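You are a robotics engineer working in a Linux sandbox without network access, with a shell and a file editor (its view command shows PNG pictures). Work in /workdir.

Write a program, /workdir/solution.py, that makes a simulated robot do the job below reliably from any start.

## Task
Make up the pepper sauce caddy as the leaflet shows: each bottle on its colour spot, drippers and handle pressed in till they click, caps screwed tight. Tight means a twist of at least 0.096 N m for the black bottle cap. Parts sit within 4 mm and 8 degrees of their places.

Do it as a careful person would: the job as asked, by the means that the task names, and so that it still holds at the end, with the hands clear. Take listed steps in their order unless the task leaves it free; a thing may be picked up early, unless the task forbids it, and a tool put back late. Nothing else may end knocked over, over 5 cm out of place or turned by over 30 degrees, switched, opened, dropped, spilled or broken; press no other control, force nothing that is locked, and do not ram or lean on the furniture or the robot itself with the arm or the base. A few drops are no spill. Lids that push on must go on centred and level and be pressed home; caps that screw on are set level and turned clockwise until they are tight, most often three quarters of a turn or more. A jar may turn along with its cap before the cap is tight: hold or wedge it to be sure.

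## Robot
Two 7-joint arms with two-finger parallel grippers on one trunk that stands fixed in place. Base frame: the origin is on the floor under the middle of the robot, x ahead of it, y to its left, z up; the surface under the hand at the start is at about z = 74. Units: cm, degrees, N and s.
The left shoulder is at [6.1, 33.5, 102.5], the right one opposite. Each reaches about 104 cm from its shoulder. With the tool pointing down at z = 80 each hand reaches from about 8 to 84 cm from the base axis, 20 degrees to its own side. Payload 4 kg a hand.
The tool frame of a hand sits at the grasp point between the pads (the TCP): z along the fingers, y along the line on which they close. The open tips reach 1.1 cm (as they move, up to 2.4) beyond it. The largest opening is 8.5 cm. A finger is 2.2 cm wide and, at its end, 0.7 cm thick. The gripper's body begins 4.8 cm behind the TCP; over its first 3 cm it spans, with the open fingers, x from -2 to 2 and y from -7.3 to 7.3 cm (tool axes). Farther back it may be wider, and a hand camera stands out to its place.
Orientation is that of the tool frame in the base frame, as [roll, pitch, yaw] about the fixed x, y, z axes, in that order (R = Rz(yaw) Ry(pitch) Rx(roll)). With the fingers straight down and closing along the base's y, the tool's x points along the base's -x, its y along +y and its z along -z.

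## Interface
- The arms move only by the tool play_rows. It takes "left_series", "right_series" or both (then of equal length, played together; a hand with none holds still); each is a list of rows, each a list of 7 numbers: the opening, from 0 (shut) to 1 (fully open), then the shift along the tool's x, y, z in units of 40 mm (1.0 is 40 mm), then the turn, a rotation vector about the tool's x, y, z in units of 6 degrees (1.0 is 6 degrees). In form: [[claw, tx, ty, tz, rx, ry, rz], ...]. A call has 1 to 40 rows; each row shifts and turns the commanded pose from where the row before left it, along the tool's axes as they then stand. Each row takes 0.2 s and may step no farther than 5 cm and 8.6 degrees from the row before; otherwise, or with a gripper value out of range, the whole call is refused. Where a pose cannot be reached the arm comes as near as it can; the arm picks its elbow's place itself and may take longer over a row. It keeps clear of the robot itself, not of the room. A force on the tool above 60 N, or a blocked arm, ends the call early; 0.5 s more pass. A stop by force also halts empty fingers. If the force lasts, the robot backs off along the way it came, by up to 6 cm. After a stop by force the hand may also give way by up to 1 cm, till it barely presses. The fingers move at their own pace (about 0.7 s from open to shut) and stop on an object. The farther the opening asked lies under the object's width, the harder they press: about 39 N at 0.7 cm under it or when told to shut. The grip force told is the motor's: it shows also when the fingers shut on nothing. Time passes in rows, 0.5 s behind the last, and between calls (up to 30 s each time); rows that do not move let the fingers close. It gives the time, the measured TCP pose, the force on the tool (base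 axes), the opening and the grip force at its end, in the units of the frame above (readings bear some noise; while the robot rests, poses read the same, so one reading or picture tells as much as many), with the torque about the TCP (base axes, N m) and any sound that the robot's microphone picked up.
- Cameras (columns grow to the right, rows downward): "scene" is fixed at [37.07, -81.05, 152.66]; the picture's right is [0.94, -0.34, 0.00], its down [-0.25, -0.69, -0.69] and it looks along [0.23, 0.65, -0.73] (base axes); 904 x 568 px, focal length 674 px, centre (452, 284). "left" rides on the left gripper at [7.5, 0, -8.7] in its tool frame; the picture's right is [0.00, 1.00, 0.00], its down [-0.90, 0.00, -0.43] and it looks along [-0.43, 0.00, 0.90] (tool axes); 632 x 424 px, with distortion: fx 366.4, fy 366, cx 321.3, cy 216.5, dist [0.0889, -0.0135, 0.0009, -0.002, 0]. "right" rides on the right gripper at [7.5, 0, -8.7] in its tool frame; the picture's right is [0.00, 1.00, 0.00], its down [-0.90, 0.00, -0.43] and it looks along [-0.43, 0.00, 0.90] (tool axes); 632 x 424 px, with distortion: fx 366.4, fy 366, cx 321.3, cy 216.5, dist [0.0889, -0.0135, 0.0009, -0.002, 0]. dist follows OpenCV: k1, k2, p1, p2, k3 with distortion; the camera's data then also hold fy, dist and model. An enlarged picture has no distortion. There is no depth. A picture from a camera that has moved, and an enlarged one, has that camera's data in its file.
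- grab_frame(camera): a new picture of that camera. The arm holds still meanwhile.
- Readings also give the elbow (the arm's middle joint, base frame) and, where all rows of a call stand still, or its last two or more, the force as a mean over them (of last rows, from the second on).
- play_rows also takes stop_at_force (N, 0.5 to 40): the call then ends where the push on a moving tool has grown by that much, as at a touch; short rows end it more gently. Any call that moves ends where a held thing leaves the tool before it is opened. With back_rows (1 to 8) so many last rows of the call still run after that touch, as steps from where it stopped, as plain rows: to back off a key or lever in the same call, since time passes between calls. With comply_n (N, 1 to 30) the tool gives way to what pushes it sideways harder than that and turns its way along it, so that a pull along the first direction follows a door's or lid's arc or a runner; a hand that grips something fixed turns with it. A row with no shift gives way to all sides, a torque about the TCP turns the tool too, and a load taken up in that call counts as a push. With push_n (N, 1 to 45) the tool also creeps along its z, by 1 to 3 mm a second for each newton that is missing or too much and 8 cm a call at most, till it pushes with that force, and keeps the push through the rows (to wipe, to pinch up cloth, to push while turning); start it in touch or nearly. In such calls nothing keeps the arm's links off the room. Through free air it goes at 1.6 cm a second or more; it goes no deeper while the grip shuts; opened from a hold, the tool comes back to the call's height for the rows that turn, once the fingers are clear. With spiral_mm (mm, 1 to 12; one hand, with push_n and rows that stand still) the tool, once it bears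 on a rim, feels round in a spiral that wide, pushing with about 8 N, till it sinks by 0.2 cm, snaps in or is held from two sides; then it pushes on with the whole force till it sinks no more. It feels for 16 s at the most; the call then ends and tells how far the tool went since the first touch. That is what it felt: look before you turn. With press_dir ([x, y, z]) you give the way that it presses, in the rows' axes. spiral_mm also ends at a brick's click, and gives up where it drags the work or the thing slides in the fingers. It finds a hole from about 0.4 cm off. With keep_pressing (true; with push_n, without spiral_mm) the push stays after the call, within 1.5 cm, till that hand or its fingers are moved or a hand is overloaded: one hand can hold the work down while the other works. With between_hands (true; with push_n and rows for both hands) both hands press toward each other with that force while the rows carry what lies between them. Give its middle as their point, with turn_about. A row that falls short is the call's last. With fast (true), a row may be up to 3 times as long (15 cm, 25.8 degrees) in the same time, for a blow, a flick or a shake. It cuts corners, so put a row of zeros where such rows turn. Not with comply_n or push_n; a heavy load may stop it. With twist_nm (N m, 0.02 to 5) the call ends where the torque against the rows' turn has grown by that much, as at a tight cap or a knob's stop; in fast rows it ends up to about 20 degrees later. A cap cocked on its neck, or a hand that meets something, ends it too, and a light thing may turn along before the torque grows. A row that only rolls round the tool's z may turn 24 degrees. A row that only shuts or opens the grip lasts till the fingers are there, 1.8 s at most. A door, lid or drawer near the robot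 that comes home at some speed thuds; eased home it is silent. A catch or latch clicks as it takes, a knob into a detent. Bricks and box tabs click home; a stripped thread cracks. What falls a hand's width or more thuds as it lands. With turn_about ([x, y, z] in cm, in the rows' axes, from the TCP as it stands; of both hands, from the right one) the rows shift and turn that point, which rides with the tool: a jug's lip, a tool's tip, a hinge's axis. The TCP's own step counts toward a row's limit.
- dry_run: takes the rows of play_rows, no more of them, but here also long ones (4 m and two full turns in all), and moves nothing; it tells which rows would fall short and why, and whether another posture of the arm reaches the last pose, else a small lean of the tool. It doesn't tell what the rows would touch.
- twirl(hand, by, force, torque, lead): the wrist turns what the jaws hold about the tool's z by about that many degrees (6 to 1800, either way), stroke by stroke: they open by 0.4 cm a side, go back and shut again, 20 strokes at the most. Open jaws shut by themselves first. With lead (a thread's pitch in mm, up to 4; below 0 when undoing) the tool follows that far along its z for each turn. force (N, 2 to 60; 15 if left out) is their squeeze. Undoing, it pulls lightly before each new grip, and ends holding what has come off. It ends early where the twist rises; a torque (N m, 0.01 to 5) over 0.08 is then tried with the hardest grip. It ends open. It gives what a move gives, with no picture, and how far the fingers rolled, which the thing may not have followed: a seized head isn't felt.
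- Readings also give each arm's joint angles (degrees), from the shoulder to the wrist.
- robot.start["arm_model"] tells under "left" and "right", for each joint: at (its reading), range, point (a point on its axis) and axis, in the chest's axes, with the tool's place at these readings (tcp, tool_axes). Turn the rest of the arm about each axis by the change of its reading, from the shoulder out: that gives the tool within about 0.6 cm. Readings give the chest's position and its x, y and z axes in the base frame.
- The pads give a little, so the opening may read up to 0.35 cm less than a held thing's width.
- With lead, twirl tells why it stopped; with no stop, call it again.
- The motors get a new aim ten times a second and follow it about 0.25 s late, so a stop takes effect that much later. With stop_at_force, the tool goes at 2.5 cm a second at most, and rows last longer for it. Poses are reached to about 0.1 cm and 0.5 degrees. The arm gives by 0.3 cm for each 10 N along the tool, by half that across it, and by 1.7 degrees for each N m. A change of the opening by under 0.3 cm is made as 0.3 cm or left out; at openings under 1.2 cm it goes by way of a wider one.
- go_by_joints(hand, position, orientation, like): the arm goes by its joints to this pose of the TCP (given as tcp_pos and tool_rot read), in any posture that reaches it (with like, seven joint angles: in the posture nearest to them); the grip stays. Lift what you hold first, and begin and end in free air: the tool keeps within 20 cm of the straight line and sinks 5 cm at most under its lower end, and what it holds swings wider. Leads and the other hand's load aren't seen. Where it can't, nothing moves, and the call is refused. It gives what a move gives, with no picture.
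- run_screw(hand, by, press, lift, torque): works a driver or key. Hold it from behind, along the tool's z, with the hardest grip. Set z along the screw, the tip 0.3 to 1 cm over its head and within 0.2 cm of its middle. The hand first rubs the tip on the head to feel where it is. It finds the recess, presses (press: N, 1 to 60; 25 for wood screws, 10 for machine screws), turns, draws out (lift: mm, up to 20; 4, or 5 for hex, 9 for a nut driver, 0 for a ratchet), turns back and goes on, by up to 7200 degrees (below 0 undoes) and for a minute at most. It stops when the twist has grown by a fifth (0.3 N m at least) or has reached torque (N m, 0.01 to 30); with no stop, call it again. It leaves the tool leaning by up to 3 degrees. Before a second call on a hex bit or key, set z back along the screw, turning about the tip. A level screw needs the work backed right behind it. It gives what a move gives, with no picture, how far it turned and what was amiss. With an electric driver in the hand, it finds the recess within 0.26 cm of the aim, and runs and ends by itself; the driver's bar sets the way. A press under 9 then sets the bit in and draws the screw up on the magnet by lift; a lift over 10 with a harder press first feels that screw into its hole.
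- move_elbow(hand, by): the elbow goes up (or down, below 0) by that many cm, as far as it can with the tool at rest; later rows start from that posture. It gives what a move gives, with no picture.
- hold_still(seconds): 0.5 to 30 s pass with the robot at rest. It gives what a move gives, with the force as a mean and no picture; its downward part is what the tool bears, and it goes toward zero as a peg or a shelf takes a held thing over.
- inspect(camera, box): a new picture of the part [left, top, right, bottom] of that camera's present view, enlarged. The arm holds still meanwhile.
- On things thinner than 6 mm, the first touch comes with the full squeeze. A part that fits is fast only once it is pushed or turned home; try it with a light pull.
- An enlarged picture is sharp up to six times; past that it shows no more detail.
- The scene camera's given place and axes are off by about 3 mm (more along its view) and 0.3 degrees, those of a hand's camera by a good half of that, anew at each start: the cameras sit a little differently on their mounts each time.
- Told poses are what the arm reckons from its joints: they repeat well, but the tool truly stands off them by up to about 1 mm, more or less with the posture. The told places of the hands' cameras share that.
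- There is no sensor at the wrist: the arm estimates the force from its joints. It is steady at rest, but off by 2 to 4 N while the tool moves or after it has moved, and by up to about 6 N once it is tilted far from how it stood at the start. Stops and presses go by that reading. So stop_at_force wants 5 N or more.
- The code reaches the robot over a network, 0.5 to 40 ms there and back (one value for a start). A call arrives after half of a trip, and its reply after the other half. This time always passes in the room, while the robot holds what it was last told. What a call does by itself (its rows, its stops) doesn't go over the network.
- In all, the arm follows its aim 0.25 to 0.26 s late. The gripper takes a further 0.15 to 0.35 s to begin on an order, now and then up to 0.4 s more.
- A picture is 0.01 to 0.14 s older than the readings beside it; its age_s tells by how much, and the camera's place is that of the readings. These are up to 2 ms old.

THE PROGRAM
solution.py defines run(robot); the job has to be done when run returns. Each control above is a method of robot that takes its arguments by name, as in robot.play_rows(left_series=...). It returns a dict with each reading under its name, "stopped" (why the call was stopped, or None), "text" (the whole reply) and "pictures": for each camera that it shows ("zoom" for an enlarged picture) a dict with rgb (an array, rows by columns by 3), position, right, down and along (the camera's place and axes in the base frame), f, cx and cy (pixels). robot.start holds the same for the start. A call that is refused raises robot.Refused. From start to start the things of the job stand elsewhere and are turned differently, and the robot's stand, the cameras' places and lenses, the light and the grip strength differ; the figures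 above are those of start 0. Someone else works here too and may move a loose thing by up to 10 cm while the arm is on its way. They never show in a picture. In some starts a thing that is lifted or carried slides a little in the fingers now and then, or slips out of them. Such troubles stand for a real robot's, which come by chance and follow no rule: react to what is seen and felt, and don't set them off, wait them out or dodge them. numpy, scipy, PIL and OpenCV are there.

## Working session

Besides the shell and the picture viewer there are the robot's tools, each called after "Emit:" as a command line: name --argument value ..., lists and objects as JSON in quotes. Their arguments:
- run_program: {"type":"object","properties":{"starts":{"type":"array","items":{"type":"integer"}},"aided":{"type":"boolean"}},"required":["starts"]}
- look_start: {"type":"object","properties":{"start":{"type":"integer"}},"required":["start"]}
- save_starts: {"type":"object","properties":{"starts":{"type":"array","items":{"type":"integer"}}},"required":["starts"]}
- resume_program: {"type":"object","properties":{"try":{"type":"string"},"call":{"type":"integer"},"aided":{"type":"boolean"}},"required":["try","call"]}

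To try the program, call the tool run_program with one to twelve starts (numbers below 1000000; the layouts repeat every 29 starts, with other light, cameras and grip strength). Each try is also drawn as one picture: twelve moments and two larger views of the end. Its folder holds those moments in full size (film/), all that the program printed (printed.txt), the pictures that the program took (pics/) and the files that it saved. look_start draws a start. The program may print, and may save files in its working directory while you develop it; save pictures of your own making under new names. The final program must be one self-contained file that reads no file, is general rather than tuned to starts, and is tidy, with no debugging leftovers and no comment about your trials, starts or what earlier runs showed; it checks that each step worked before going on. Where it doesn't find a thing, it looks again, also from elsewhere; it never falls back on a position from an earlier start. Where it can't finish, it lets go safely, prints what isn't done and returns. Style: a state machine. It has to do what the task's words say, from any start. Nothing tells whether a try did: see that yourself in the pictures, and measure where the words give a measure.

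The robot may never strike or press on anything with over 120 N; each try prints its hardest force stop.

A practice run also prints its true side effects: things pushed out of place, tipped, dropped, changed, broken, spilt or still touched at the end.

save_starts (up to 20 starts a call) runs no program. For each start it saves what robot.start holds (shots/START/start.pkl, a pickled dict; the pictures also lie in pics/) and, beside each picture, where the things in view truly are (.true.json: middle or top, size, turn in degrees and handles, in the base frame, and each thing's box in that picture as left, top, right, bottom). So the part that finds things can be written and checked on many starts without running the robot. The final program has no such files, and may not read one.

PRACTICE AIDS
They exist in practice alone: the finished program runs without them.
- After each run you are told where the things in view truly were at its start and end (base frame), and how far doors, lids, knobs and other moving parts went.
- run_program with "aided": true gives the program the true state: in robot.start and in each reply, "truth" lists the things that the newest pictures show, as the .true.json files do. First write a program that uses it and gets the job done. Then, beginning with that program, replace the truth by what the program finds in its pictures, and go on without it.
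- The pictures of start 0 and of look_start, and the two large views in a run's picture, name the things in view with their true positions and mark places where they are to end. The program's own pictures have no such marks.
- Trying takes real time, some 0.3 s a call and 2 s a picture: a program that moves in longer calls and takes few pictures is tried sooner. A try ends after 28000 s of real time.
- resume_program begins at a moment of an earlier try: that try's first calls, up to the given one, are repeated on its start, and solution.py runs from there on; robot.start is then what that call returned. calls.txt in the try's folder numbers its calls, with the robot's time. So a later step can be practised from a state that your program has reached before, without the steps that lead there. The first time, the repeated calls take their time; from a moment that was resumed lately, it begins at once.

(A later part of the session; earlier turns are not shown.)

View /workdir/tmp/a.png

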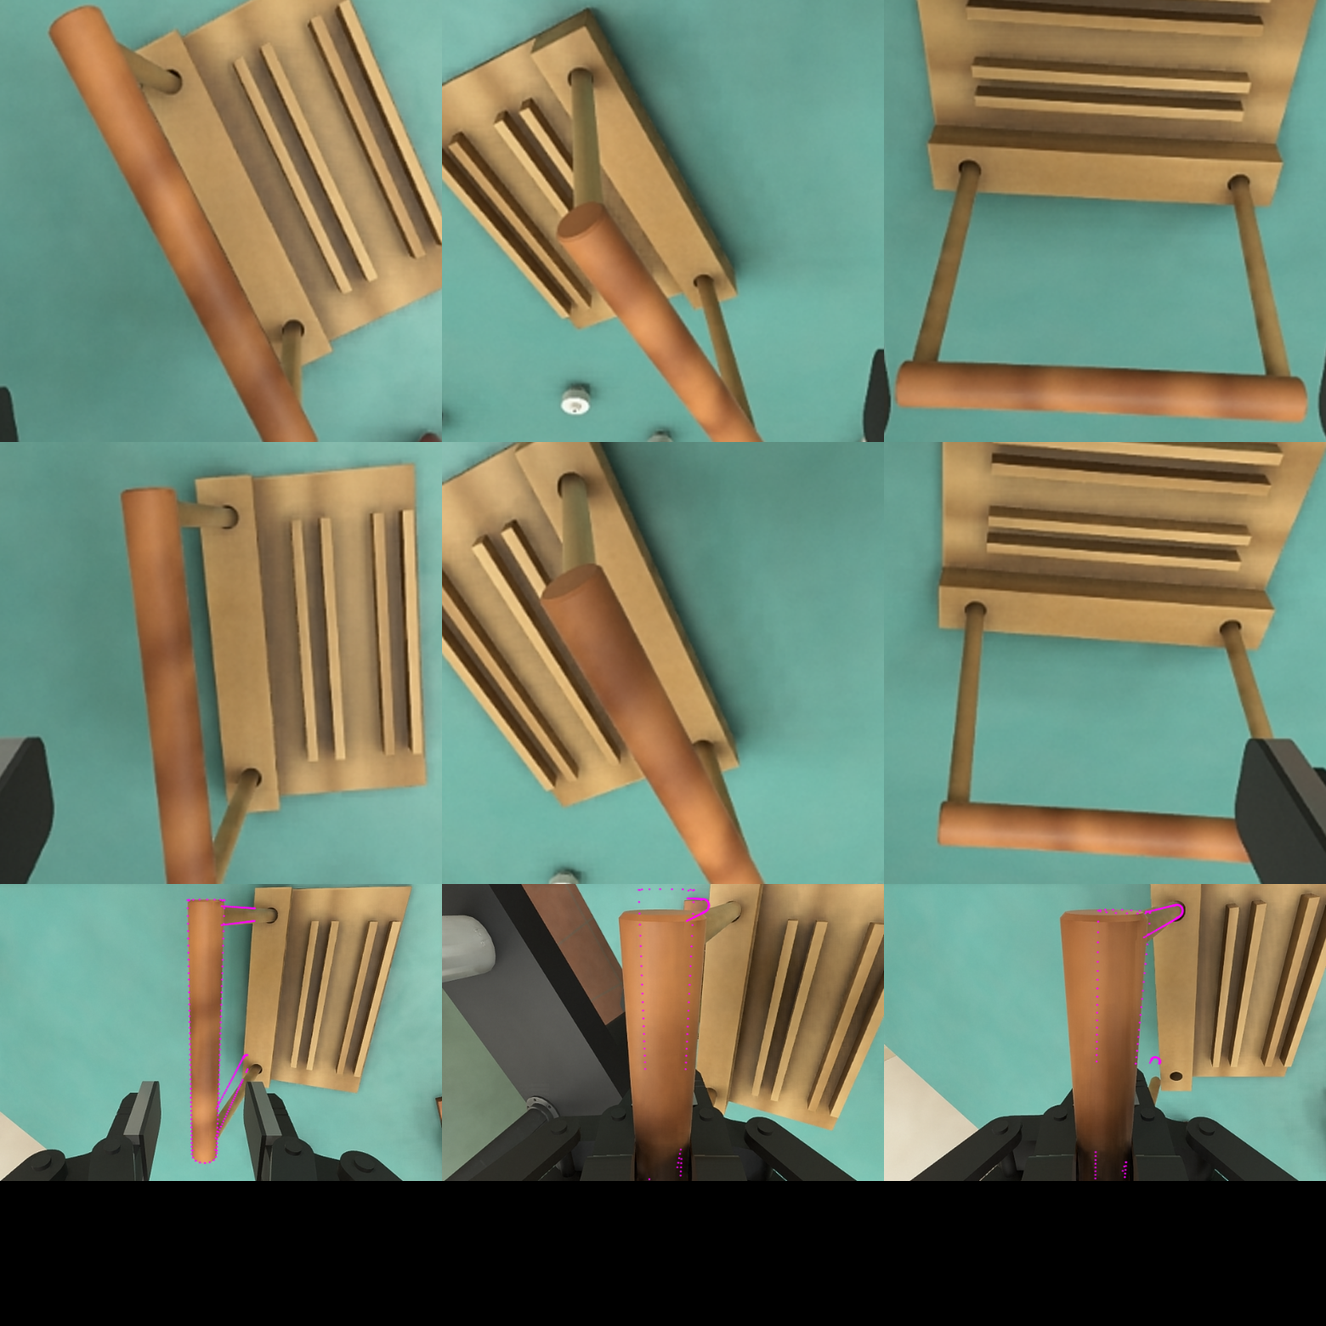

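```bash
cd /workdir && wc -l src/*.py && cat src/a_geom.py src/b_fit.py
```

```text
    93 src/a_geom.py
   239 src/b_fit.py
   194 src/c_shapes.py
   244 src/d_arm.py
   151 src/e_kinds.py
   126 src/f_find.py
   150 src/f_lost.py
   269 src/g_plan.py
   671 src/h_job.py
  2137 total
import contextlib
import copy
import functools
import itertools
import re

import cv2
import numpy as np
from scipy.spatial.transform import Rotation

# ----------------------------------------------------------------------------
# Frames (cm, degrees; poses are 4 x 4 matrices)
# ----------------------------------------------------------------------------

X, Y, Z = np.eye(3)


def frame(position=(0, 0, 0), rotation=np.eye(3)):
    pose = np.eye(4)
    pose[:3, :3], pose[:3, 3] = rotation, position
    return pose


def shift(x=0.0, y=0.0, z=0.0):
    return frame((x, y, z))


def turn(x=0.0, y=0.0, z=0.0):
    """The turn by a rotation vector given in degrees."""
    return frame(rotation=cv2.Rodrigues(np.radians([x, y, z], dtype=float))[0])


def nudge(six):
    return shift(*six[:3]) @ turn(*six[3:])


def inverse(pose):
    return frame(-pose[:3, :3].T @ pose[:3, 3], pose[:3, :3].T)


def apply(pose, points):
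    return np.asarray(points, float) @ pose[:3, :3].T + pose[:3, 3]


def rotation_vector(pose):
    return Rotation.from_matrix(pose[:3, :3]).as_rotvec(degrees=True)


def numbers_of(pose):
    return np.concatenate([pose[:3, 3], rotation_vector(pose)])


def heading(pose):
    return float(np.degrees(np.arctan2(pose[1, 0], pose[0, 0])))


def lean(pose):
    """The angle between a frame's z axis and the vertical."""
    return float(np.degrees(np.arccos(min(1.0, abs(pose[2, 2])))))


def wrap(angle, period=360.0):
    return (angle + period / 2) % period - period / 2


def dot(a, b):
    return np.einsum("...i,...i", a, b)


def norm(vectors):
    return np.sqrt(dot(vectors, vectors))


def unit(vectors):
    return vectors / np.maximum(norm(vectors), 1e-9)[..., None]


def apart(a, b):
    """The level distance between two poses."""
    return float(norm(a[:2, 3] - b[:2, 3]))


def mirrored(*values):
    return itertools.product(*[(-v, v) for v in values])


def lattice(xs, ys, zs):
    return np.array(list(itertools.product(xs, ys, zs)), float)


def circle(radius, height, count=12):
    angles = np.linspace(0, 2 * np.pi, count, endpoint=False)
    return np.stack([radius * np.cos(angles), radius * np.sin(angles), np.full(count, height)], 1)


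# ----------------------------------------------------------------------------
# Shapes, pictures, and the fit of a shape's edges to pictures
# ----------------------------------------------------------------------------

class Shape:
    """A rigid thing: the edges that show in a picture, and its solids (glass hides nothing)."""

    def __init__(self, spacing):
        self.spacing = spacing
        self.points, self.tangents = np.zeros((0, 3)), np.zeros((0, 3))
        self.rods, self.boxes, self.drums, self.glass = [], [], [], []

    def _add(self, points, tangents):
        self.points = np.vstack([self.points, points])
        self.tangents = np.vstack([self.tangents, np.broadcast_to(tangents, points.shape)])

    def _along(self, a, b):
        count = max(1, int(norm(b - a) / self.spacing))
        return a + np.outer((np.arange(count) + 1) / (count + 1), b - a)

    def line(self, *corners):
        corners = np.array(corners, float)
        for a, b in zip(corners, corners[1:]):
            self._add(self._along(a, b), unit(b - a))

    def ring(self, centre, radius, u=X, v=Y, count=12):
        count = max(count, int(2 * np.pi * radius / self.spacing))
        angles = np.linspace(0, 2 * np.pi, count, endpoint=False)[:, None]
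        self._add(centre + radius * (np.cos(angles) * u + np.sin(angles) * v),
                  np.cos(angles) * v - np.sin(angles) * u)

    def rod(self, a, b, radius):
        """The two outlines of a cylinder, which depend on where it is seen from."""
        a, b = np.array(a, float), np.array(b, float)
        self.rods.append((self._along(a, b), unit(b - a), radius))

    def box(self, a, b):
        self.boxes.append((np.minimum(a, b), np.maximum(a, b)))

    def block(self, a, b):
        """A box whose top shows its four edges."""
        self.box(a, b)
        self.line((a[0], a[1], b[2]), (b[0], a[1], b[2]), b, (a[0], b[1], b[2]), (a[0], a[1], b[2]))

    def drum(self, radius, bottom, top):
        self.drums.append((radius, bottom, top))

    def edges(self, eye):
        points, tangents = [self.points], [self.tangents]
        for axis_points, axis, radius in self.rods:
            across = eye - axis_points[0]
            across -= axis * (across @ axis)
            cosine = min(0.99, radius / max(norm(across), 1e-6))
            for side in (-1, 1):
                sideways = side * np.sqrt(1 - cosine ** 2) * np.cross(axis, unit(across))
                points.append(axis_points + radius * (cosine * unit(across) + sideways))
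                tangents.append(np.broadcast_to(axis, axis_points.shape))
        return np.vstack(points), np.vstack(tangents)

    def hides(self, points, eye, grow=-0.02):
        """Which of the points the solids hide from the eye (all in the shape's frame)."""
        ray = eye - points
        ray = np.where(np.abs(ray) < 1e-9, 1e-9, ray)
        hidden = np.zeros(len(points), bool)
        for low, high in self.boxes:
            a, b = (low - grow - points) / ray, (high + grow - points) / ray
            enter, leave = np.minimum(a, b).max(1), np.maximum(a, b).min(1)
            hidden |= np.maximum(enter, 0) < np.minimum(leave, 1)
        for radius, bottom, top in self.drums:
            a, b = (bottom - grow - points[:, 2]) / ray[:, 2], (top + grow - points[:, 2]) / ray[:, 2]
            enter, leave = np.maximum(np.minimum(a, b), 0), np.minimum(np.maximum(a, b), 1)
            nearest = -(points[:, :2] * ray[:, :2]).sum(1) / (ray[:, :2] ** 2).sum(1)
            nearest = np.minimum(np.maximum(nearest, enter), leave)
            hidden |= (enter < leave) & (norm(points[:, :2] + nearest[:, None] * ray[:, :2]) < radius + grow)
        return hidden

    def distance(self, points):
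        """How far each point is from the nearest solid (below zero inside it)."""
        boxes = (np.abs(points - (low + high) / 2) - (high - low) / 2 for low, high in self.boxes)
        drums = (np.stack([norm(points[..., :2]) - radius,
                           np.abs(points[..., 2] - (bottom + top) / 2) - (top - bottom) / 2], -1)
                 for radius, bottom, top in self.drums + self.glass)
        return functools.reduce(np.minimum, (norm(np.maximum(beyond, 0)) + np.minimum(beyond.max(-1), 0)
                                             for beyond in itertools.chain(boxes, drums)))

    def clouds(self, count=2):
        """For each solid, points on its outside."""
        angles = np.radians(np.arange(0, 360, 45))
        return ([lattice(*np.linspace(low, high, count).T) for low, high in self.boxes]
                + [np.array([(radius * np.cos(a), radius * np.sin(a), z) for a in angles for z in (bottom, top)])
                   for radius, bottom, top in self.drums + self.glass])


class View:
    """A picture with its camera's pose (x right, y down, z along) and what stands in the way."""

    def __init__(self, picture, mount=np.eye(4)):
        axes = np.array([picture[k] for k in ("right", "down", "along")], float).T
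        self.told = frame(picture["position"], Rotation.from_matrix(axes).as_matrix())
        self.pose = self.told @ mount
        self.rgb = picture["rgb"].astype(np.float32)
        self.focal = np.array([picture["f"], picture.get("fy", picture["f"])], float)
        self.centre = np.array([picture["cx"], picture["cy"]], float) - 0.5
        self.distortion = picture.get("dist")
        self.size = np.array(self.rgb.shape[1::-1])
        self.blockers = []

    @property
    def eye(self):
        return self.pose[:3, 3]

    def seen_from(self, pose):
        """The same view with its poses given in another frame."""
        view, back = copy.copy(self), inverse(pose)
        view.pose = back @ self.pose
        view.blockers = [(shape, back @ at, grow) for shape, at, grow in self.blockers]
        return view

    def project(self, points):
        local = (points - self.eye) @ self.pose[:3, :3]
        xy = np.clip(local[..., :2] / np.maximum(local[..., 2:], 1e-3), -1.6, 1.6)
        if self.distortion is not None:
            k1, k2, p1, p2, k3 = self.distortion
            x, y, r2 = xy[..., 0], xy[..., 1], np.minimum((xy ** 2).sum(-1), 2.0)
            gain = 1 + r2 * (k1 + r2 * (k2 + r2 * k3))
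            xy = np.stack([x * gain + 2 * p1 * x * y + p2 * (r2 + 2 * x * x),
                           y * gain + p1 * (r2 + 2 * y * y) + 2 * p2 * x * y], -1)
        return xy * self.focal + self.centre

    def scale(self, point):
        """Pixels per cm at a point."""
        return self.focal[0] / max(1.0, (point - self.eye) @ self.pose[:3, 2])

    def inside(self, pixels, margin=2):
        return ((pixels >= margin) & (pixels < self.size - 1 - margin)).all(-1)

    def sees(self, points, margin=2):
        seen = self.inside(self.project(points), margin)
        for shape, pose, grow in self.blockers:
            back = inverse(pose)
            seen[seen] = ~shape.hides(apply(back, points[seen]), apply(back, self.eye), grow)
        return seen

    def sample(self, pixels, image=None):
        flat = pixels.reshape(len(pixels), -1, 2).astype(np.float32)
        image = self.rgb if image is None else image
        values = cv2.remap(image, flat, None, cv2.INTER_LINEAR, borderMode=cv2.BORDER_REPLICATE)
        return values.reshape(pixels.shape[:-1] + image.shape[2:])


class EdgeProbe:
    """How strong an edge is at each distance across a shape's expected edges in one picture."""

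    STEPS = 24

    def __init__(self, view, shape, pose, span):
        eye = apply(inverse(pose), view.eye)
        local, tangents = shape.edges(eye)
        points = apply(pose, local)
        pixels = view.project(points)
        scale = view.scale(points.mean(0))
        along = (view.project(points + 0.01 * tangents @ pose[:3, :3].T) - pixels) / (0.01 * scale)
        keep = view.sees(points, 5) & ~shape.hides(local, eye) & (norm(along) > 0.2)
        self.view, self.local, self.pixels, self.keep = view, local[keep], pixels[keep], keep
        self.count = int(keep.sum())
        self.step = max(0.5, span * scale / self.STEPS)
        self.pixel = 1 / scale
        along = unit(along[keep])
        self.normal = along[:, ::-1] * [1, -1]
        if not self.count:
            return
        across = np.arange(-self.STEPS - 6, self.STEPS + 7) * self.step
        width = np.linspace(-1, 1, 7) * min(5.0, 0.25 * shape.spacing * scale)
        grid = (self.pixels[:, None, None] + across[:, None, None] * self.normal[:, None, None]
                + width[:, None] * along[:, None, None])
        profile = view.sample(grid).mean(2)
        profile = cv2.GaussianBlur(profile, (9, 1), max(0.8, 1.0 / self.step))
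        slope = norm(profile[:, 2:] - profile[:, :-2]) / (2 * min(self.step, 1.0))
        slope = slope[:, 4:-4] * 120 / (60 + profile[:, 5:-5].mean(2))
        left, middle, right = slope[:, :-2], slope[:, 1:-1], slope[:, 2:]
        is_peak = (middle >= left) & (middle > right)
        between = 0.5 * (left - right) / np.minimum(left + right - 2 * middle, -1e-6)
        self.places = (np.arange(-self.STEPS, self.STEPS + 1) + between * is_peak) * self.step * self.pixel
        self.strength = is_peak * middle ** 2 / (middle ** 2 + 5.0 ** 2)

    def offsets(self, pose):
        """How far (cm) the edges of the shape in this pose lie across from the probed ones."""
        return ((self.view.project(apply(pose, self.local)) - self.pixels) * self.normal).sum(1) * self.pixel


def fit_edges(views, shape, pose_of, spread, tolerance=0.03, start=None):
    """Fits pose_of(numbers) to the pictures; spread is the doubt about each number.

    Gives the numbers, the share of the edges that the pictures bear out, and the numbers' doubt."""
    spread = np.array(spread, float)
    numbers = np.zeros(len(spread)) if start is None else np.array(start, float)
    trials = np.random.default_rng(0).normal(size=(1500, len(spread)))
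    support, doubt = 0.0, spread
    for stage, span in enumerate((None, 6 * tolerance, 4 * tolerance)):
        pose = pose_of(numbers)
        moved = [pose_of(numbers + step) for step in np.diag(spread * 0.01)]
        if span is None:
            corners = shape.edges(10 * Z)[0]
            reach = norm(np.hstack([apply(m, corners) - apply(pose, corners) for m in moved]))
            span = max(8 * tolerance, 200 * np.percentile(reach, 75))
        probes = [p for p in (EdgeProbe(v, shape, pose, span) for v in views) if p.count]
        if sum(p.count for p in probes) < 8:
            return numbers, 0.0, spread
        slopes = np.vstack([np.stack([p.offsets(m) * 100 for m in moved], 1) for p in probes])
        places, strength = np.vstack([p.places for p in probes]), np.vstack([p.strength for p in probes])
        sharp = np.concatenate([np.full(p.count, max(tolerance, 0.9 * p.pixel)) for p in probes])
        prior, change = numbers / spread, np.zeros(len(spread))
        if stage == 0:
            cell = np.concatenate([np.full(p.count, p.step * p.pixel) for p in probes])
            rows = np.arange(len(cell))
            for size, blur in ((1.0, 3.0), (0.4, 1.8), (0.15, 1.2)):
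                field = np.pad(cv2.GaussianBlur(strength, (13, 1), blur), ((0, 0), (1, 1)))
                guesses = change + size * trials * (np.arange(len(trials)) > 0)[:, None]
                columns = (np.rint(some @ slopes.T / cell).astype(int) + EdgeProbe.STEPS + 1
                           for some in np.split(guesses, 15))
                score = np.concatenate([field[rows, np.clip(at, 0, field.shape[1] - 1)].mean(1) for at in columns])
                change = guesses[np.argmax(score * np.exp(-0.01 * norm(prior + guesses) ** 2))]
        for widen in (2.5, 2.0, 1.5, 1.2, 1.0, 1.0):
            misses = places - (slopes @ change)[:, None]
            pull = strength * np.exp(-0.5 * (misses / (widen * sharp[:, None])) ** 2)
            best = np.arange(len(pull)), pull.argmax(1)
            weight = pull[best] / (1.5 * sharp) ** 2
            normal = slopes.T @ (slopes * weight[:, None]) + np.eye(len(spread))
            change = change + np.linalg.solve(normal, slopes.T @ (weight * misses[best]) - prior - change)
        numbers = numbers + change * spread
        support, doubt = float(pull[best].mean()), np.sqrt(np.diag(np.linalg.inv(normal))) * spread
    return numbers, support, doubt


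def best_of(fits):
    """Of several (support, pose), the pose that the pictures bear out best."""
    return max(fits, key=lambda fit: fit[0])[1]
```

```bash
cd /workdir && cat src/c_shapes.py src/d_arm.py src/e_kinds.py
```

```text
# ----------------------------------------------------------------------------
# The kit's parts (each with its origin in the middle of its foot) and the hand
# ----------------------------------------------------------------------------

FLOOR, RIM = 0.8, 5.2                       # heights in the caddy
CELL = 2.7                                  # a colour spot lies this far from both dividers
SOCKET, SOCKET_TOP = 7.4, 3.4
PLATE_HEIGHT = 4.4
RACK_FLOOR, RACK_PITCH = 0.4, 4.5
COLLAR, MOUTH = 9.5, 11.2                   # heights on a bottle
PLUG, FLANGE_TOP, NOZZLE_TOP = 0.8, 1.6, 2.0
CAP_HEIGHT, CAP_WIDTH = 3.2, 3.0
BAR = 15.0                                  # height of the handle's bar over its feet
LEAFLET_SLOPE = np.array([0.577, 0, 1])


def caddy_shape():
    shape = Shape(0.4)
    inner, groove = 4.955, 0.465
    for signs in mirrored(1, 1):
        m = np.array([*signs, 1])
        shape.line(*m * [(6.0, 0, RIM), (6.0, groove, RIM), (inner, groove, RIM), (inner, inner, RIM),
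                         (groove, inner, RIM), (groove, 5.45, RIM), (0, 5.45, RIM)])
        shape.line(*m * [(0, 5.95, RIM), (6.4, 5.95, RIM), (6.4, 0, RIM)])
        shape.line(*m * [(6.4, 5.95, FLOOR), (8.6, 5.95, FLOOR), (8.6, 1.6, FLOOR)])
        shape.line(*m * [(6.4, 1.6, SOCKET_TOP), (8.6, 1.6, SOCKET_TOP), (8.6, 0, SOCKET_TOP)])
        shape.line(*m * [(inner, groove, RIM), (inner, groove, FLOOR), (inner, inner, FLOOR),
                         (groove, inner, FLOOR), (groove, inner, RIM)])
        for on_floor, on_wall in ((1.617, 1.27), (1.17, 0.87)):
            shape.ring(m * (CELL, CELL, FLOOR + 0.02), on_floor)
            shape.ring(m * (CELL, 5.98, 3.05), on_wall, X, Z)
        shape.box(m * (inner, groove, 0), m * (6.4, 5.95, RIM))
        shape.box(m * (groove, inner, 0), m * (6.4, 5.95, RIM))
    for side in (-1, 1):
        shape.box((side * 6.0, -5.95, 0), (side * 6.4, 5.95, RIM))
        shape.box((-6.4, side * 5.45, 0), (6.4, side * 5.95, RIM))
        shape.box((side * 6.4, -1.6, 0), (side * 8.6, 1.6, SOCKET_TOP))
        shape.ring((side * SOCKET, 0, SOCKET_TOP), 0.567)
    shape.box((-8.6, -5.95, 0), (8.6, 5.95, FLOOR))
    return shape


def divider_shape(half, slot_on_top):
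    shape = Shape(0.2)
    thick, top, slot = 0.405, PLATE_HEIGHT, 0.465
    for signs in mirrored(1, 1):
        m = np.array([*signs, 1])
        inner = 0.6 if slot_on_top else 0.0
        shape.line(*m * [(inner, thick, top), (half, thick, top), (half, thick, 0), (0.6, thick, 0)])
    for side in (-1, 1):
        across = [(half, top), (half, 0)] + [(0.6, top)] * slot_on_top
        for x, z in across:
            shape.line((side * x, -thick, z), (side * x, thick, z))
            shape.line((side * x, -0.7 * thick, z), (side * x, 0.7 * thick, z))
        shape.box((side * slot, -thick, 0), (side * half, thick, top))
        mouth = top if slot_on_top else 0.0
        shape.line(*[(x, side * thick, z) for x, z in ((-slot, mouth), (-slot, top / 2), (slot, top / 2), (slot, mouth))])
    low = 0 if slot_on_top else top / 2
    shape.box((-half, -thick, low), (half, thick, low + top / 2))
    return shape


def rack_shape():
    shape = Shape(0.5)
    shape.block((-9.5, -6, 0), (9.5, 6, RACK_FLOOR))
    shape.block((-9.5, 3, 0), (9.5, 6, 2.4))
    for side in (-1, 1):
        shape.ring((side * SOCKET, RACK_PITCH, 2.4), 0.6)
        for middle in (-RACK_PITCH, 0):
            shape.block((-7, middle + side * 0.5, 0), (7, middle + side * 1.1, 1.6))
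    return shape


def strip_shape():
    shape = Shape(0.5)
    shape.block((-9, -2, 0), (9, 2, 1.2))
    return shape


def leaflet_shape():
    """A sheet that leans back from its lower edge."""
    shape = Shape(1.0)
    top = LEAFLET_SLOPE * 25.7
    shape.line(top - 21 * Y, -21 * Y, 21 * Y, top + 21 * Y)
    for height in np.arange(0, top[2], 1.5):
        shape.box(LEAFLET_SLOPE * height - 21 * Y, (top[0] + 8, 21, height + 1.5))
    return shape


def handle_shape():
    shape = Shape(0.35)
    for side in (-1, 1):
        x = side * SOCKET
        shape.rod((x, 0, 0.2), (x, 0, BAR - 0.9), 0.49)
        shape.ring((side * 8.1, 0, BAR), 0.9, Y, Z)
        shape.ring((x, 0, 0.15), 0.48, count=60)
        shape.box((x - 0.33, -0.33, 0), (x + 0.33, 0.33, BAR))
        shape.box((x - 0.45, -0.15, 0), (x + 0.45, 0.15, BAR))
        shape.box((x - 0.15, -0.45, 0), (x + 0.15, 0.45, BAR))
    shape.rod((-8.1, 0, BAR), (8.1, 0, BAR), 0.9)
    shape.box((-8.1, -0.63, BAR - 0.63), (8.1, 0.63, BAR + 0.63))
    return shape


def bottle_shape():
    shape = Shape(0.2)
    for quarter in range(4):
        side = turn(z=90 * quarter)
        shape.line(*apply(side, [(2.115, -1.52, 2.95), (2.115, 1.52, 2.95), (2.115, 1.52, 5.85),
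                                 (2.115, -1.52, 5.85), (2.115, -1.52, 2.95)]))
        shape.rod(*apply(side, [(1.62, 1.62, 0.8), (1.62, 1.62, 7.0)]), 0.46)
    for radius in (0.7, 1.1):
        shape.ring((0, 0, MOUTH), radius)
        shape.rod((0, 0, COLLAR + 0.1), (0, 0, MOUTH), radius)
    shape.ring((0, 0, COLLAR), 1.346)
    shape.box((-2.1, -1.6, 0), (2.1, 1.6, 7.3))
    shape.box((-1.6, -2.1, 0), (1.6, 2.1, 7.3))
    shape.drum(1.7, 0, 8.3)
    shape.glass = [(1.35, 8.3, COLLAR), (1.1, COLLAR, MOUTH)]
    return shape


def dripper_shape():
    shape = Shape(0.12)
    for height, radius in ((PLUG, 1.058), (FLANGE_TOP, 1.058), (FLANGE_TOP, 0.5), (NOZZLE_TOP, 0.305),
                           (NOZZLE_TOP, 0.127), (0.12, 0.645)):
        shape.ring((0, 0, height), radius)
    shape.rod((0, 0, PLUG), (0, 0, FLANGE_TOP), 1.058)
    shape.drum(1.058, PLUG, FLANGE_TOP)
    shape.drum(0.645, 0.12, PLUG)
    shape.drum(0.3, 0, NOZZLE_TOP)
    return shape


def cap_shape():
    shape = Shape(0.15)
    for height, radius in ((0, 1.484), (CAP_HEIGHT - 0.16, 1.452), (CAP_HEIGHT, 1.365)):
        shape.ring((0, 0, height), radius)
    shape.rod((0, 0, 0), (0, 0, 2.8), 1.483)
    shape.drum(1.45, 0, CAP_HEIGHT - 0.17)
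    return shape


def finger_tip(width):
    """How far the fingertips reach beyond the TCP at this opening."""
    return np.sqrt(5.75 ** 2 - (width / 2 - 0.55) ** 2) - 3.3


def fingers_shape(width):
    """The fingers as the hand's camera sees them, in the tool's frame."""
    shape = Shape(0.15)
    pad, tip = width / 2 + 0.02, finger_tip(width)
    for side in (-1, 1):
        m = np.array([1, side, 1])
        for back in (0.155, 0.67):
            shape.line(*m * [(1.1, pad + back, tip - 3.74), (1.1, pad + back, tip - 0.3)])
        shape.line(*m * [(1.1, pad + 0.155, tip - 3.74), (1.1, pad + 0.67, tip - 3.74)])
        shape.line(*m * [(0.87, pad + 0.1, tip), (0.87, pad + 0.65, tip)])
        shape.line(*m * [(-1.08, pad, tip - 0.6), (-1.08, pad, tip - 3.2)])
        shape.line(*m * [(0.7, pad, tip), (-0.7, pad, tip)])
    return shape


def fingers_cover(width):
    """What the fingers hide from the hand's camera."""
    shape = Shape(1.0)
    pad, tip = width / 2, finger_tip(width)
    for side in (-1, 1):
        m = np.array([1, side, 1])
        shape.box(m * (-1.1, pad, tip - 3.8), m * (1.1, pad + 0.7, tip))
        shape.box(m * (-0.8, pad + 0.6, tip - 4.0), m * (0.8, pad + 1.5, tip - 0.8))
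        shape.box(m * (-2.0, pad + 0.15, -8.0), m * (2.0, 7.5, tip - 3.6))
    return shape


@functools.lru_cache(None)
def hand_balls(width):
    """The hand as balls (x, y, z, radius) in the tool's frame."""
    pad, tip = width / 2, finger_tip(width)
    swing = np.arctan2(4.4, 3.7) - np.arccos((pad - 0.55) / 5.75)
    knuckle = np.array([3.06 + 3.17 * np.cos(swing + 0.12), -8.35 - 3.17 * np.sin(swing + 0.12)])
    links = [((pad + 0.38, tip - 0.38), (pad + 0.38, tip - 3.4), 0.72, 0.4),
             ((pad + 0.9, tip - 1.5), (pad + 2.2, tip - 4.8), 0.4, 0.6),
             ((pad + 2.57, tip - 5.1), knuckle, 0.7, 0.65),
             ((pad + 0.77, tip - 4.45), (1.32, -7.75), 1.35, 0.6),
             (knuckle, (3.06, -8.35), 0.9, 0.7)]
    balls = [(side_x * x, side_y * y, z, radius) for a, b, x, radius in links
             for y, z in np.linspace(a, b, 4) for side_x, side_y in mirrored(1, 1)]
    balls += [(0, y, -8.4, 2.2) for y in (-2, 0, 2)] + [(0, 0, z, 3.9) for z in range(-12, -33, -4)]
    balls += [(8.2, 0, -10.2, 3.0), (5, 0, -11.5, 1.5), (-4.5, 0, -11.5, 2.9)]
    balls += [(6, y, -17, 2.2) for y in (-3, 0, 3)]
    return np.array(balls)


# ----------------------------------------------------------------------------
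# One arm with its gripper and camera
# ----------------------------------------------------------------------------

TABLE = 74.0
FULL_OPENING = 8.5
GIVE = 0.055            # cm by which the arm is sent deeper than it stands, for each N of a push
DOWN = turn(y=180)


class Trouble(Exception):
    """A step did not work."""


class Blocked(Trouble):
    """A way is barred; nothing has moved."""


def upright(yaw, pitch=0.0, roll=0.0):
    """The turn of a tool that points down; pitch swings the fingers toward the camera's side."""
    return turn(z=yaw) @ turn(x=roll, y=pitch) @ DOWN


def split(pose):
    """A tool's turn as its lean (a level rotation vector) and its yaw."""
    axis = np.cross(Z, -pose[:3, 2])
    tilt = unit(axis) * np.degrees(np.arctan2(norm(axis), -pose[2, 2]))
    return tilt, heading(turn(*-tilt) @ pose @ DOWN)


def line(start, end, step=4.0, spin=None):
    """The poses after start on the straight way to end, in steps of at most step cm."""
    (tilt_a, yaw_a), (tilt_b, yaw_b) = split(start), split(end)
    yaw = wrap(yaw_b - yaw_a)
    if spin is not None:
        yaw = spin + wrap(yaw - spin)
    way, tilt = end[:3, 3] - start[:3, 3], tilt_b - tilt_a
    angle = np.hypot(yaw, norm(tilt)) * (1 + max(norm(tilt_a), norm(tilt_b)) / 300)
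    count = int(np.ceil(max(norm(way) / step, angle / min(7.8, 4 * step), 1)))
    return [shift(*start[:3, 3] + share * way) @ turn(*tilt_a + share * tilt) @ upright(yaw_a + share * yaw)
            for share in np.arange(1, count + 1) / count]


def through(poses, step):
    return [pose for a, b in zip(poses, poses[1:]) for pose in line(a, b, step)]


class Arm:
    def __init__(self, robot, side):
        self.robot, self.side = robot, side
        model = robot.start["arm_model"][side]
        chest = frame(robot.start["chest position"], np.array(robot.start["chest axes"]).T)
        joints = apply(chest, model["point"] + [model["tcp"]])
        self.shoulder = joints[1]
        self.upper, self.fore, self.hand = norm(np.diff(joints[[1, 3, 5, 7]], axis=0))
        self.reach = self.upper + self.fore - 1.3
        self.roll_sense = np.sign(np.dot(model["axis"][6], model["tool_axes"][2]))
        self.outward = np.sign(self.shoulder[1])
        self.clicks = 0
        self.read(robot.start)
        self.aim, self.opening = self.pose, min(self.width, FULL_OPENING)
        self.lens = View(robot.start["pictures"][side])
        self.camera, self.mount = inverse(self.pose) @ self.lens.told, np.eye(4)
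        self.held, self.held_width = None, 0.0

    def read(self, reply):
        self.pose = frame(reply[self.side + "_tcp_pos"],
                          Rotation.from_euler("xyz", reply[self.side + "_tool_rot"], degrees=True).as_matrix())
        self.width = reply[self.side + "_gripper_width"]
        self.force = np.array(reply[self.side + "_ft_force"])
        self.twist = reply[self.side + "_ft_torque"][2]
        self.joints = reply[self.side + "_joint angles"]
        self.stopped = reply["stopped"]
        self.clicks += reply["text"].count("snap")

    def call(self, control, **arguments):
        try:
            reply = getattr(self.robot, control)(**arguments)
        except self.robot.Refused as refusal:
            raise Trouble(f"{control} was refused: {refusal}") from refusal
        if self.side + "_tcp_pos" in reply:
            self.read(reply)
        return reply

    # Reach

    def wrist(self, pose):
        return pose[..., :3, 3] - self.hand * pose[..., :3, 2]

    def posture(self, pose):
        """With the elbow up: the stretch (cm), the upper arm's rise, the forearm's heading, the wrist's bend,
        its twist (zero with the camera away from the elbow) and the forearm's roll (zero with the hand bent down)."""
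        way = self.wrist(pose) - self.shoulder
        stretch, ahead, side = norm(way), unit(way), unit(np.cross(Z, way))
        along = np.minimum(self.upper, (self.upper ** 2 - self.fore ** 2 + stretch ** 2) / (2 * stretch))[..., None]
        upper = along * ahead + np.sqrt(self.upper ** 2 - along ** 2) * np.cross(ahead, side)
        fore, (x, y, z) = unit(way - upper), np.moveaxis(pose[..., :3, :3], -1, 0)
        return stretch, *np.degrees([np.arctan2(upper[..., 2], dot(upper, np.cross(side, Z))),
                                     np.arctan2(way[..., 1], way[..., 0]), np.arccos(dot(fore, z)),
                                     np.arctan2(dot(fore, y), dot(fore, x)),
                                     np.arctan2(dot(z, side), dot(z, np.cross(side, fore)))])

    def strain(self, pose):
        """How awkward a pose is, or each of several: zero if easy, infinite if out of reach."""
        stretch, rise, _, bend, twist, roll = self.posture(pose)
        across = -np.minimum(self.outward * pose[..., 1, 3], self.outward * self.wrist(pose)[..., 1])
        beyond = np.array([(stretch - self.reach + 4) / 3, (37 - stretch) / 3, (rise - 72) / 10, (bend - 98) / 10,
                           (abs(twist) - 100) / 35, (abs(roll) - 70) / 25, (across - 24) / 7])
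        cost = (np.maximum(beyond, 0) ** 2).sum(0) + (np.maximum(40 - bend, 0) / 12) ** 2
        return np.where(beyond.max(0) < 1.3, cost, np.inf)[()]

    def within_reach(self, pose):
        """The pose, drawn toward the shoulder as far as the arm needs."""
        for _ in range(40):
            stretch, _, _, bend, _, _ = self.posture(pose)
            if stretch < self.reach + 0.2 and bend < 111:
                break
            pose = shift(*0.5 * unit((self.shoulder - self.wrist(pose))[:2])) @ pose
        return pose

    def spin_to(self, pose):
        """About how far the tool has to yaw to get there without passing the wrist's stop."""
        bearing = self.posture(self.pose)[2]
        _, _, new_bearing, _, new_twist, _ = self.posture(pose)
        return new_twist + self.roll_sense * self.joints[6] + wrap(new_bearing - bearing)

    # Moves

    def miss(self):
        """How far the tool stands from where it was sent (cm, degrees)."""
        off = inverse(self.aim) @ self.pose
        return float(norm(off[:3, 3])), float(norm(rotation_vector(off)))

    def rows(self, path):
        steps = [inverse(a) @ b for a, b in zip([self.aim] + path, path)]
        return [[float(v) for v in (self.opening / FULL_OPENING, *s[:3, 3] / 4, *rotation_vector(s) / 6)]
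                for s in steps]

    def can_follow(self, path):
        """Whether the robot finds nearly all of a path in reach and clear of its other arm."""
        rows = self.rows(path[::-(len(path) // 40 + 1)][::-1])
        short = re.search(r"fall short: row ([\d, ]+)", self.call("dry_run", **{self.side + "_series": rows})["text"])
        return not short or short[1].count(",") < 2

    def follow(self, path, **options):
        """Plays the poses as rows. Tells whether the call ran to its end."""
        rows = self.rows(path)
        self.aim = path[-1]
        for first in range(0, len(rows), 40):
            self.call("play_rows", **{self.side + "_series": rows[first:first + 40]}, **options)
            if self.stopped or "push_n" in options:
                self.aim = self.pose
            if self.has_lost_load():
                raise Trouble(f"the {self.held.kind.name} slipped out of the fingers")
            if self.stopped:
                return False
        return True

    def go(self, path, **options):
        """Follows a path through free air to its end."""
        for _ in range(3):
            if not self.follow(path, **options):
                raise Trouble(f"the {self.side} arm was stopped: {self.stopped}")
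            distance, angle = self.miss()
            if distance < 0.25 and angle < 1.2:
                return
            self.aim, path = self.pose, line(self.pose, path[-1], 1.0)
            if distance > 3 or angle > 10:
                break
        if distance > 0.6 or angle > 3:
            raise Trouble(f"the {self.side} arm fell short by {distance:.1f} cm and {angle:.0f} degrees")

    def move(self, pose, step=3.0, **options):
        self.go(line(self.aim, pose, step), **options)

    def unwind(self, pose):
        """Goes to a pose by the joints, into the posture with the upper arm ahead and the elbow up."""
        angles = Rotation.from_matrix(pose[:3, :3]).as_euler("xyz", degrees=True)
        self.call("go_by_joints", hand=self.side, position=pose[:3, 3].tolist(), orientation=angles.tolist(),
                  like=[0, 25, 0, 80, 0, 80, float(-self.roll_sense * self.posture(pose)[4])])
        self.aim = self.pose

    def settle(self, pose, points, tolerance=0.035):
        """Corrects the aim until points that ride with the tool are level with their places at this pose."""
        self.move(pose, 1.0)
        for _ in range(5):
            now = apply(self.pose, points)
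            if norm((apply(pose, points) - now)[:, :2]).max() < tolerance:
                return
            centre = shift(*now.mean(0))
            error = numbers_of(inverse(centre) @ pose @ inverse(self.pose) @ centre)
            self.follow([centre @ nudge(0.8 * error) @ inverse(centre) @ self.aim])

    def set_opening(self, width):
        self.opening = float(np.clip(width, 0, FULL_OPENING))
        self.follow([self.aim])

    def bear_down(self, force, path):
        """Presses straight down along a path and keeps the push."""
        self.follow(path, push_n=float(force), press_dir=(-Z @ self.pose[:3, :3]).tolist(), keep_pressing=True)

    def ease_off(self, force):
        self.follow(line(self.aim, shift(z=GIVE * force) @ self.aim, 1.0))
        self.aim = self.pose

    def push_down(self, force):
        self.bear_down(force, [self.aim] * 7)
        self.ease_off(force)

    def has_lost_load(self):
        return self.held is not None and self.width < self.held_width - 0.45

    # Pictures

    def covered(self, view):
        """Marks what this hand and its load hide in a view."""
        view.blockers.append((fingers_cover(self.width), self.pose, 0.15))
        if self.held:
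            view.blockers.append((self.held.kind.shape, self.held.pose, 0.1))
        return view

    def look(self, points=None):
        """A picture from the hand; given points, it is enlarged round them."""
        if points is None:
            picture = self.call("grab_frame", camera=self.side)["pictures"][self.side]
        else:
            self.lens.pose, size = self.pose @ self.camera @ self.mount, self.lens.size
            pixels = np.clip(self.lens.project(points), 0, size)
            half = np.clip(((np.ptp(pixels, axis=0) + 16) / size).max(), 1 / 6, 1) * size / 2
            middle = np.clip((pixels.min(0) + pixels.max(0)) / 2, half, size - half)
            box = [int(v) for v in (*middle - half, *middle + half)]
            picture = self.call("inspect", camera=self.side, box=box)["pictures"]["zoom"]
        return self.covered(View(picture, self.mount))

    def calibrate(self):
        """Finds how the camera truly sits on its mount from the fingers in its first picture."""
        view = View(self.robot.start["pictures"][self.side])
        numbers, support, _ = fit_edges([view], fingers_shape(self.width),
                                        lambda n: view.told @ inverse(self.camera @ nudge(n)), [0.17] * 6, 0.02)
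        if support > 0.5:
            self.mount = nudge(numbers)
        return self.covered(View(self.robot.start["pictures"][self.side], self.mount))


# ----------------------------------------------------------------------------
# Kinds of things: how each is told in a picture and where it may be gripped
# ----------------------------------------------------------------------------

class Grip:
    """Where the fingertips stand in a part's frame, and the width that they close on."""

    def __init__(self, tips, width):
        self.tips, self.width = tips, width
        self.pose = tips @ shift(z=-finger_tip(width))


class Kind:
    """marks: groups of (look, points at one height); period: the turn after which it looks the same;
    grips: for the standing part; rests: the ways it can lie, from the least fallen on."""

    def __init__(self, name, shape, marks=(), period=180, grips=(), rests=()):
        self.name, self.shape, self.marks, self.period = name, shape, marks, period
        self.grips, self.rests = grips, rests
        self.turns = np.array([turn(z=yaw) for yaw in range(0, 360, period or 15)])
        self.outline = np.vstack(shape.clouds())
        self.foot = self.outline[self.outline[:, 2] < 0.15]
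        self.height = self.outline[:, 2].max()
        self.radius = norm(self.outline[:, :2]).max()
        self.middle = self.height / 2 * Z
        self.flip = shift(z=self.height) @ turn(x=180)
        self.skin = np.vstack(shape.clouds(3))
        inner = np.random.default_rng(0).uniform(self.outline.min(0), self.outline.max(0), (600, 3))
        self.body = inner[shape.hides(inner, inner + 1e-3, -0.15)][:16]


class Rest:
    """A way for a fallen part to lie, so turned that a hand that leans toward -x can turn it further up.

    The fingers close along y on width, with their tips at one of the points; levers are the grips that turn it."""

    def __init__(self, pose, width, points, levers=((0, -45), (180, 45))):
        def grip(point, yaw, pitch):
            tips = shift(*point) @ shift(z=0.9 * np.sin(np.radians(abs(pitch)))) @ upright(yaw, pitch)
            return Grip(inverse(pose) @ tips, width)

        self.pose, self.levers = pose, [grip(point, *lever) for point in points for lever in levers if point[0] <= 0]
        self.grips = [grip(point, yaw, pitch) for point in points for yaw in (0, 180) for pitch in range(-60, 61, 15)]


def toppled(height, middle):
    """The pose of a part that lies with its top toward -x and its axis at that height."""
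    return shift(z=height) @ turn(y=-90) @ shift(z=-middle)


def border(half_x, half_y, height):
    xs, ys = np.linspace(-half_x, half_x, 9), np.linspace(-half_y, half_y, 7)
    return np.vstack([lattice(xs, ys[[0, -1]], [height]), lattice(xs[[0, -1]], ys, [height])])


def round_grips(width, height, rise, pitches):
    """Grips from all sides; leaning fingers stay higher by rise times the lean's tangent."""
    return [Grip(shift(z=height + rise * np.tan(np.radians(abs(pitch)))) @ upright(yaw, pitch), width)
            for yaw in range(0, 360, 15) for pitch in pitches]


def bottle_kind(colour):
    marks = [("solid", border(1.6, 1.6, 1.5)), ("solid", border(1.6, 1.6, 6.0)), ("clear", border(2.9, 2.9, 6.0)),
             (colour, circle(0.8, 7.0))]
    return Kind(colour + " bottle", bottle_shape(), marks, 90,
                round_grips(2.2, COLLAR + 0.2, 0.8, (0, -12, 12, -24, 24, -33, 33)),
                [Rest(toppled(2.1, 5.0), 4.2, [(0, 0, 0.7), (2.6, 0, 0.7)]),
                 Rest(toppled(2.7, 5.0) @ turn(z=45), 5.45, [(0, 0, 1.3), (2.6, 0, 1.3)])])


def divider_kind(name, half, slot_on_top, places):
    grips = [Grip(shift(x, 0, 2.7) @ upright(yaw, pitch), 0.8)
             for x in places for yaw in (0, 180) for pitch in (0, -10, 10, -20, 20)]
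    middle, end = PLATE_HEIGHT / 2, half - 2.6
    on_end = Rest(toppled(half, middle), 0.8, [(-0.3, 0, half + end - 0.5)], [(0, -45)])
    upside_down = Rest(shift(z=PLATE_HEIGHT) @ turn(x=180), 0.8, [(-end, 0, 1.8)])
    flat = Rest(shift(z=0.4) @ turn(x=-90) @ shift(z=-middle), PLATE_HEIGHT, [(-end, 0, 0.2), (end, 0, 0.2)])
    return Kind(name, divider_shape(half, slot_on_top), (), 180, grips, [on_end, upside_down, flat])


COLOURS = ("brown", "green", "yellow", "red")
BOTTLES = {colour: bottle_kind(colour) for colour in COLOURS}
LEAFLET = Kind("leaflet", leaflet_shape(),
               [("white", lattice([0.577 * z], np.linspace(-20, 20, 21), [z])) for z in (1.0, 5.0)]
               + [("clear", lattice([-1.0], np.linspace(-20, 20, 21), [0])),
                  ("clear", lattice([1.7], [-23.5, -22.3, 22.3, 23.5], [3.0]))], 360)
STRIP = Kind("wooden strip", strip_shape(), [("pine", border(8.3, 1.4, 1.2)), ("clear", border(9.9, 2.9, 1.2))])
RACK = Kind("rack", rack_shape(),
            [("solid", border(8.8, 5.3, 0.4)), ("clear", border(10.4, 6.9, 0.4)), ("pine", border(8.5, 1, 2.4) + 4.5 * Y),
             ("solid", lattice(range(-7, 8), [RACK_PITCH], [RACK_FLOOR + BAR]))], 360)
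CADDY = Kind("caddy", caddy_shape(),
             [("cedar", border(5.7, 5.45, RIM)), ("solid", border(8.0, 5.3, 0.4)), ("clear", border(9.5, 6.9, 0.4))],
             180, [Grip(shift(0, y, RIM - 2.6) @ upright(yaw, pitch), 1.0)
                   for y in (-5.45, 5.45) for yaw in (0, 180) for pitch in (0, -15, 15)])
LONG = divider_kind("long divider", 5.9, True, [0])
SHORT = divider_kind("short divider", 5.34, False, [-2, 2])
DIVIDERS = (LONG, SHORT)
HANDLE = Kind("handle", handle_shape(), (), 180,
              [Grip(shift(z=BAR) @ upright(yaw, pitch, roll) @ shift(z=1.3), 1.8)
               for yaw in (0, 180) for pitch in (0, -12, 12) for roll in (-20, 20, -28, 28)],
              [Rest(turn(y=1.6) @ toppled(0.7, BAR / 2) @ turn(z=90), 1.0, [(-3, -SOCKET, 0.2), (-3, SOCKET, 0.2)],
                    [(0, -45), (0, -30), (180, 60), (180, 45), (180, 30)])])
IN_RACK = {kind: shift(0, y, RACK_FLOOR) for kind, y in ((LONG, -RACK_PITCH), (SHORT, 0), (HANDLE, RACK_PITCH))}
DRIPPER = Kind("dripper", dripper_shape(), [("white", circle(0.6, 1.4)), ("clear", circle(1.8, 1.2))], 0,
               round_grips(2.1, PLUG + 0.2, 0.4, (0, -10, 10, -20, 20)),
               [Rest(toppled(1.0, 1.2), 2.1, [(0, 0, 0.2)])])
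CAP = Kind("cap", cap_shape(), [("black", circle(0.9, 2.9)), ("solid", circle(0.9, 0.4)), ("clear", circle(2.2, 2.0))],
           0, round_grips(CAP_WIDTH, 1.4, 0, (0, -10, 10, -20, 20)),
           [Rest(toppled(CAP_WIDTH / 2, 1.9), CAP_WIDTH, [(0, 0, 0.4)])])


class Thing:
    """A thing on the table, in a hand, or on another thing that it then moves with."""

    def __init__(self, kind, pose, carrier=None):
        self.kind, self.carrier, self.local = kind, carrier, pose

    @property
    def pose(self):
        return self.carrier.pose @ self.local if self.carrier else self.local

    @property
    def middle(self):
        return apply(self.pose, self.kind.middle)

    def stands(self):
        return self.pose[2, 2] > 0.95

    def sits_in(self, seat, along, up):
        """Whether it is in a seat, or no farther than given along the seat's x and above it."""
        off = inverse(seat) @ self.pose
        is_square = not self.kind.period or abs(wrap(heading(off), self.kind.period)) < 8
        return is_square and off[2, 2] > 0.99 and (np.abs(off[:3, 3]) < (along, 0.5, up)).all()

    def grips(self):
        """A fallen part may be taken in any way that leaves the fingers' line about level."""
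        if self.stands():
            return self.kind.grips
        grips = [Grip(turned @ grip.tips, grip.width)
                 for turned in self.kind.turns for rest in self.kind.rests for grip in rest.grips]
        ups = [self.pose[2] @ grip.pose for grip in grips]
        return [grip for grip, up in zip(grips, ups) if up[2] < -0.45 and abs(up[1]) < (0.6 if self.kind.period else 0.14)]

    def rests_on(self, other):
        """Whether this is the other thing or is carried by it."""
        return self is other or isinstance(self.carrier, Thing) and self.carrier.rests_on(other)

    def put(self, pose, carrier):
        self.carrier, self.local = carrier, inverse(carrier.pose) @ pose if carrier else pose
```

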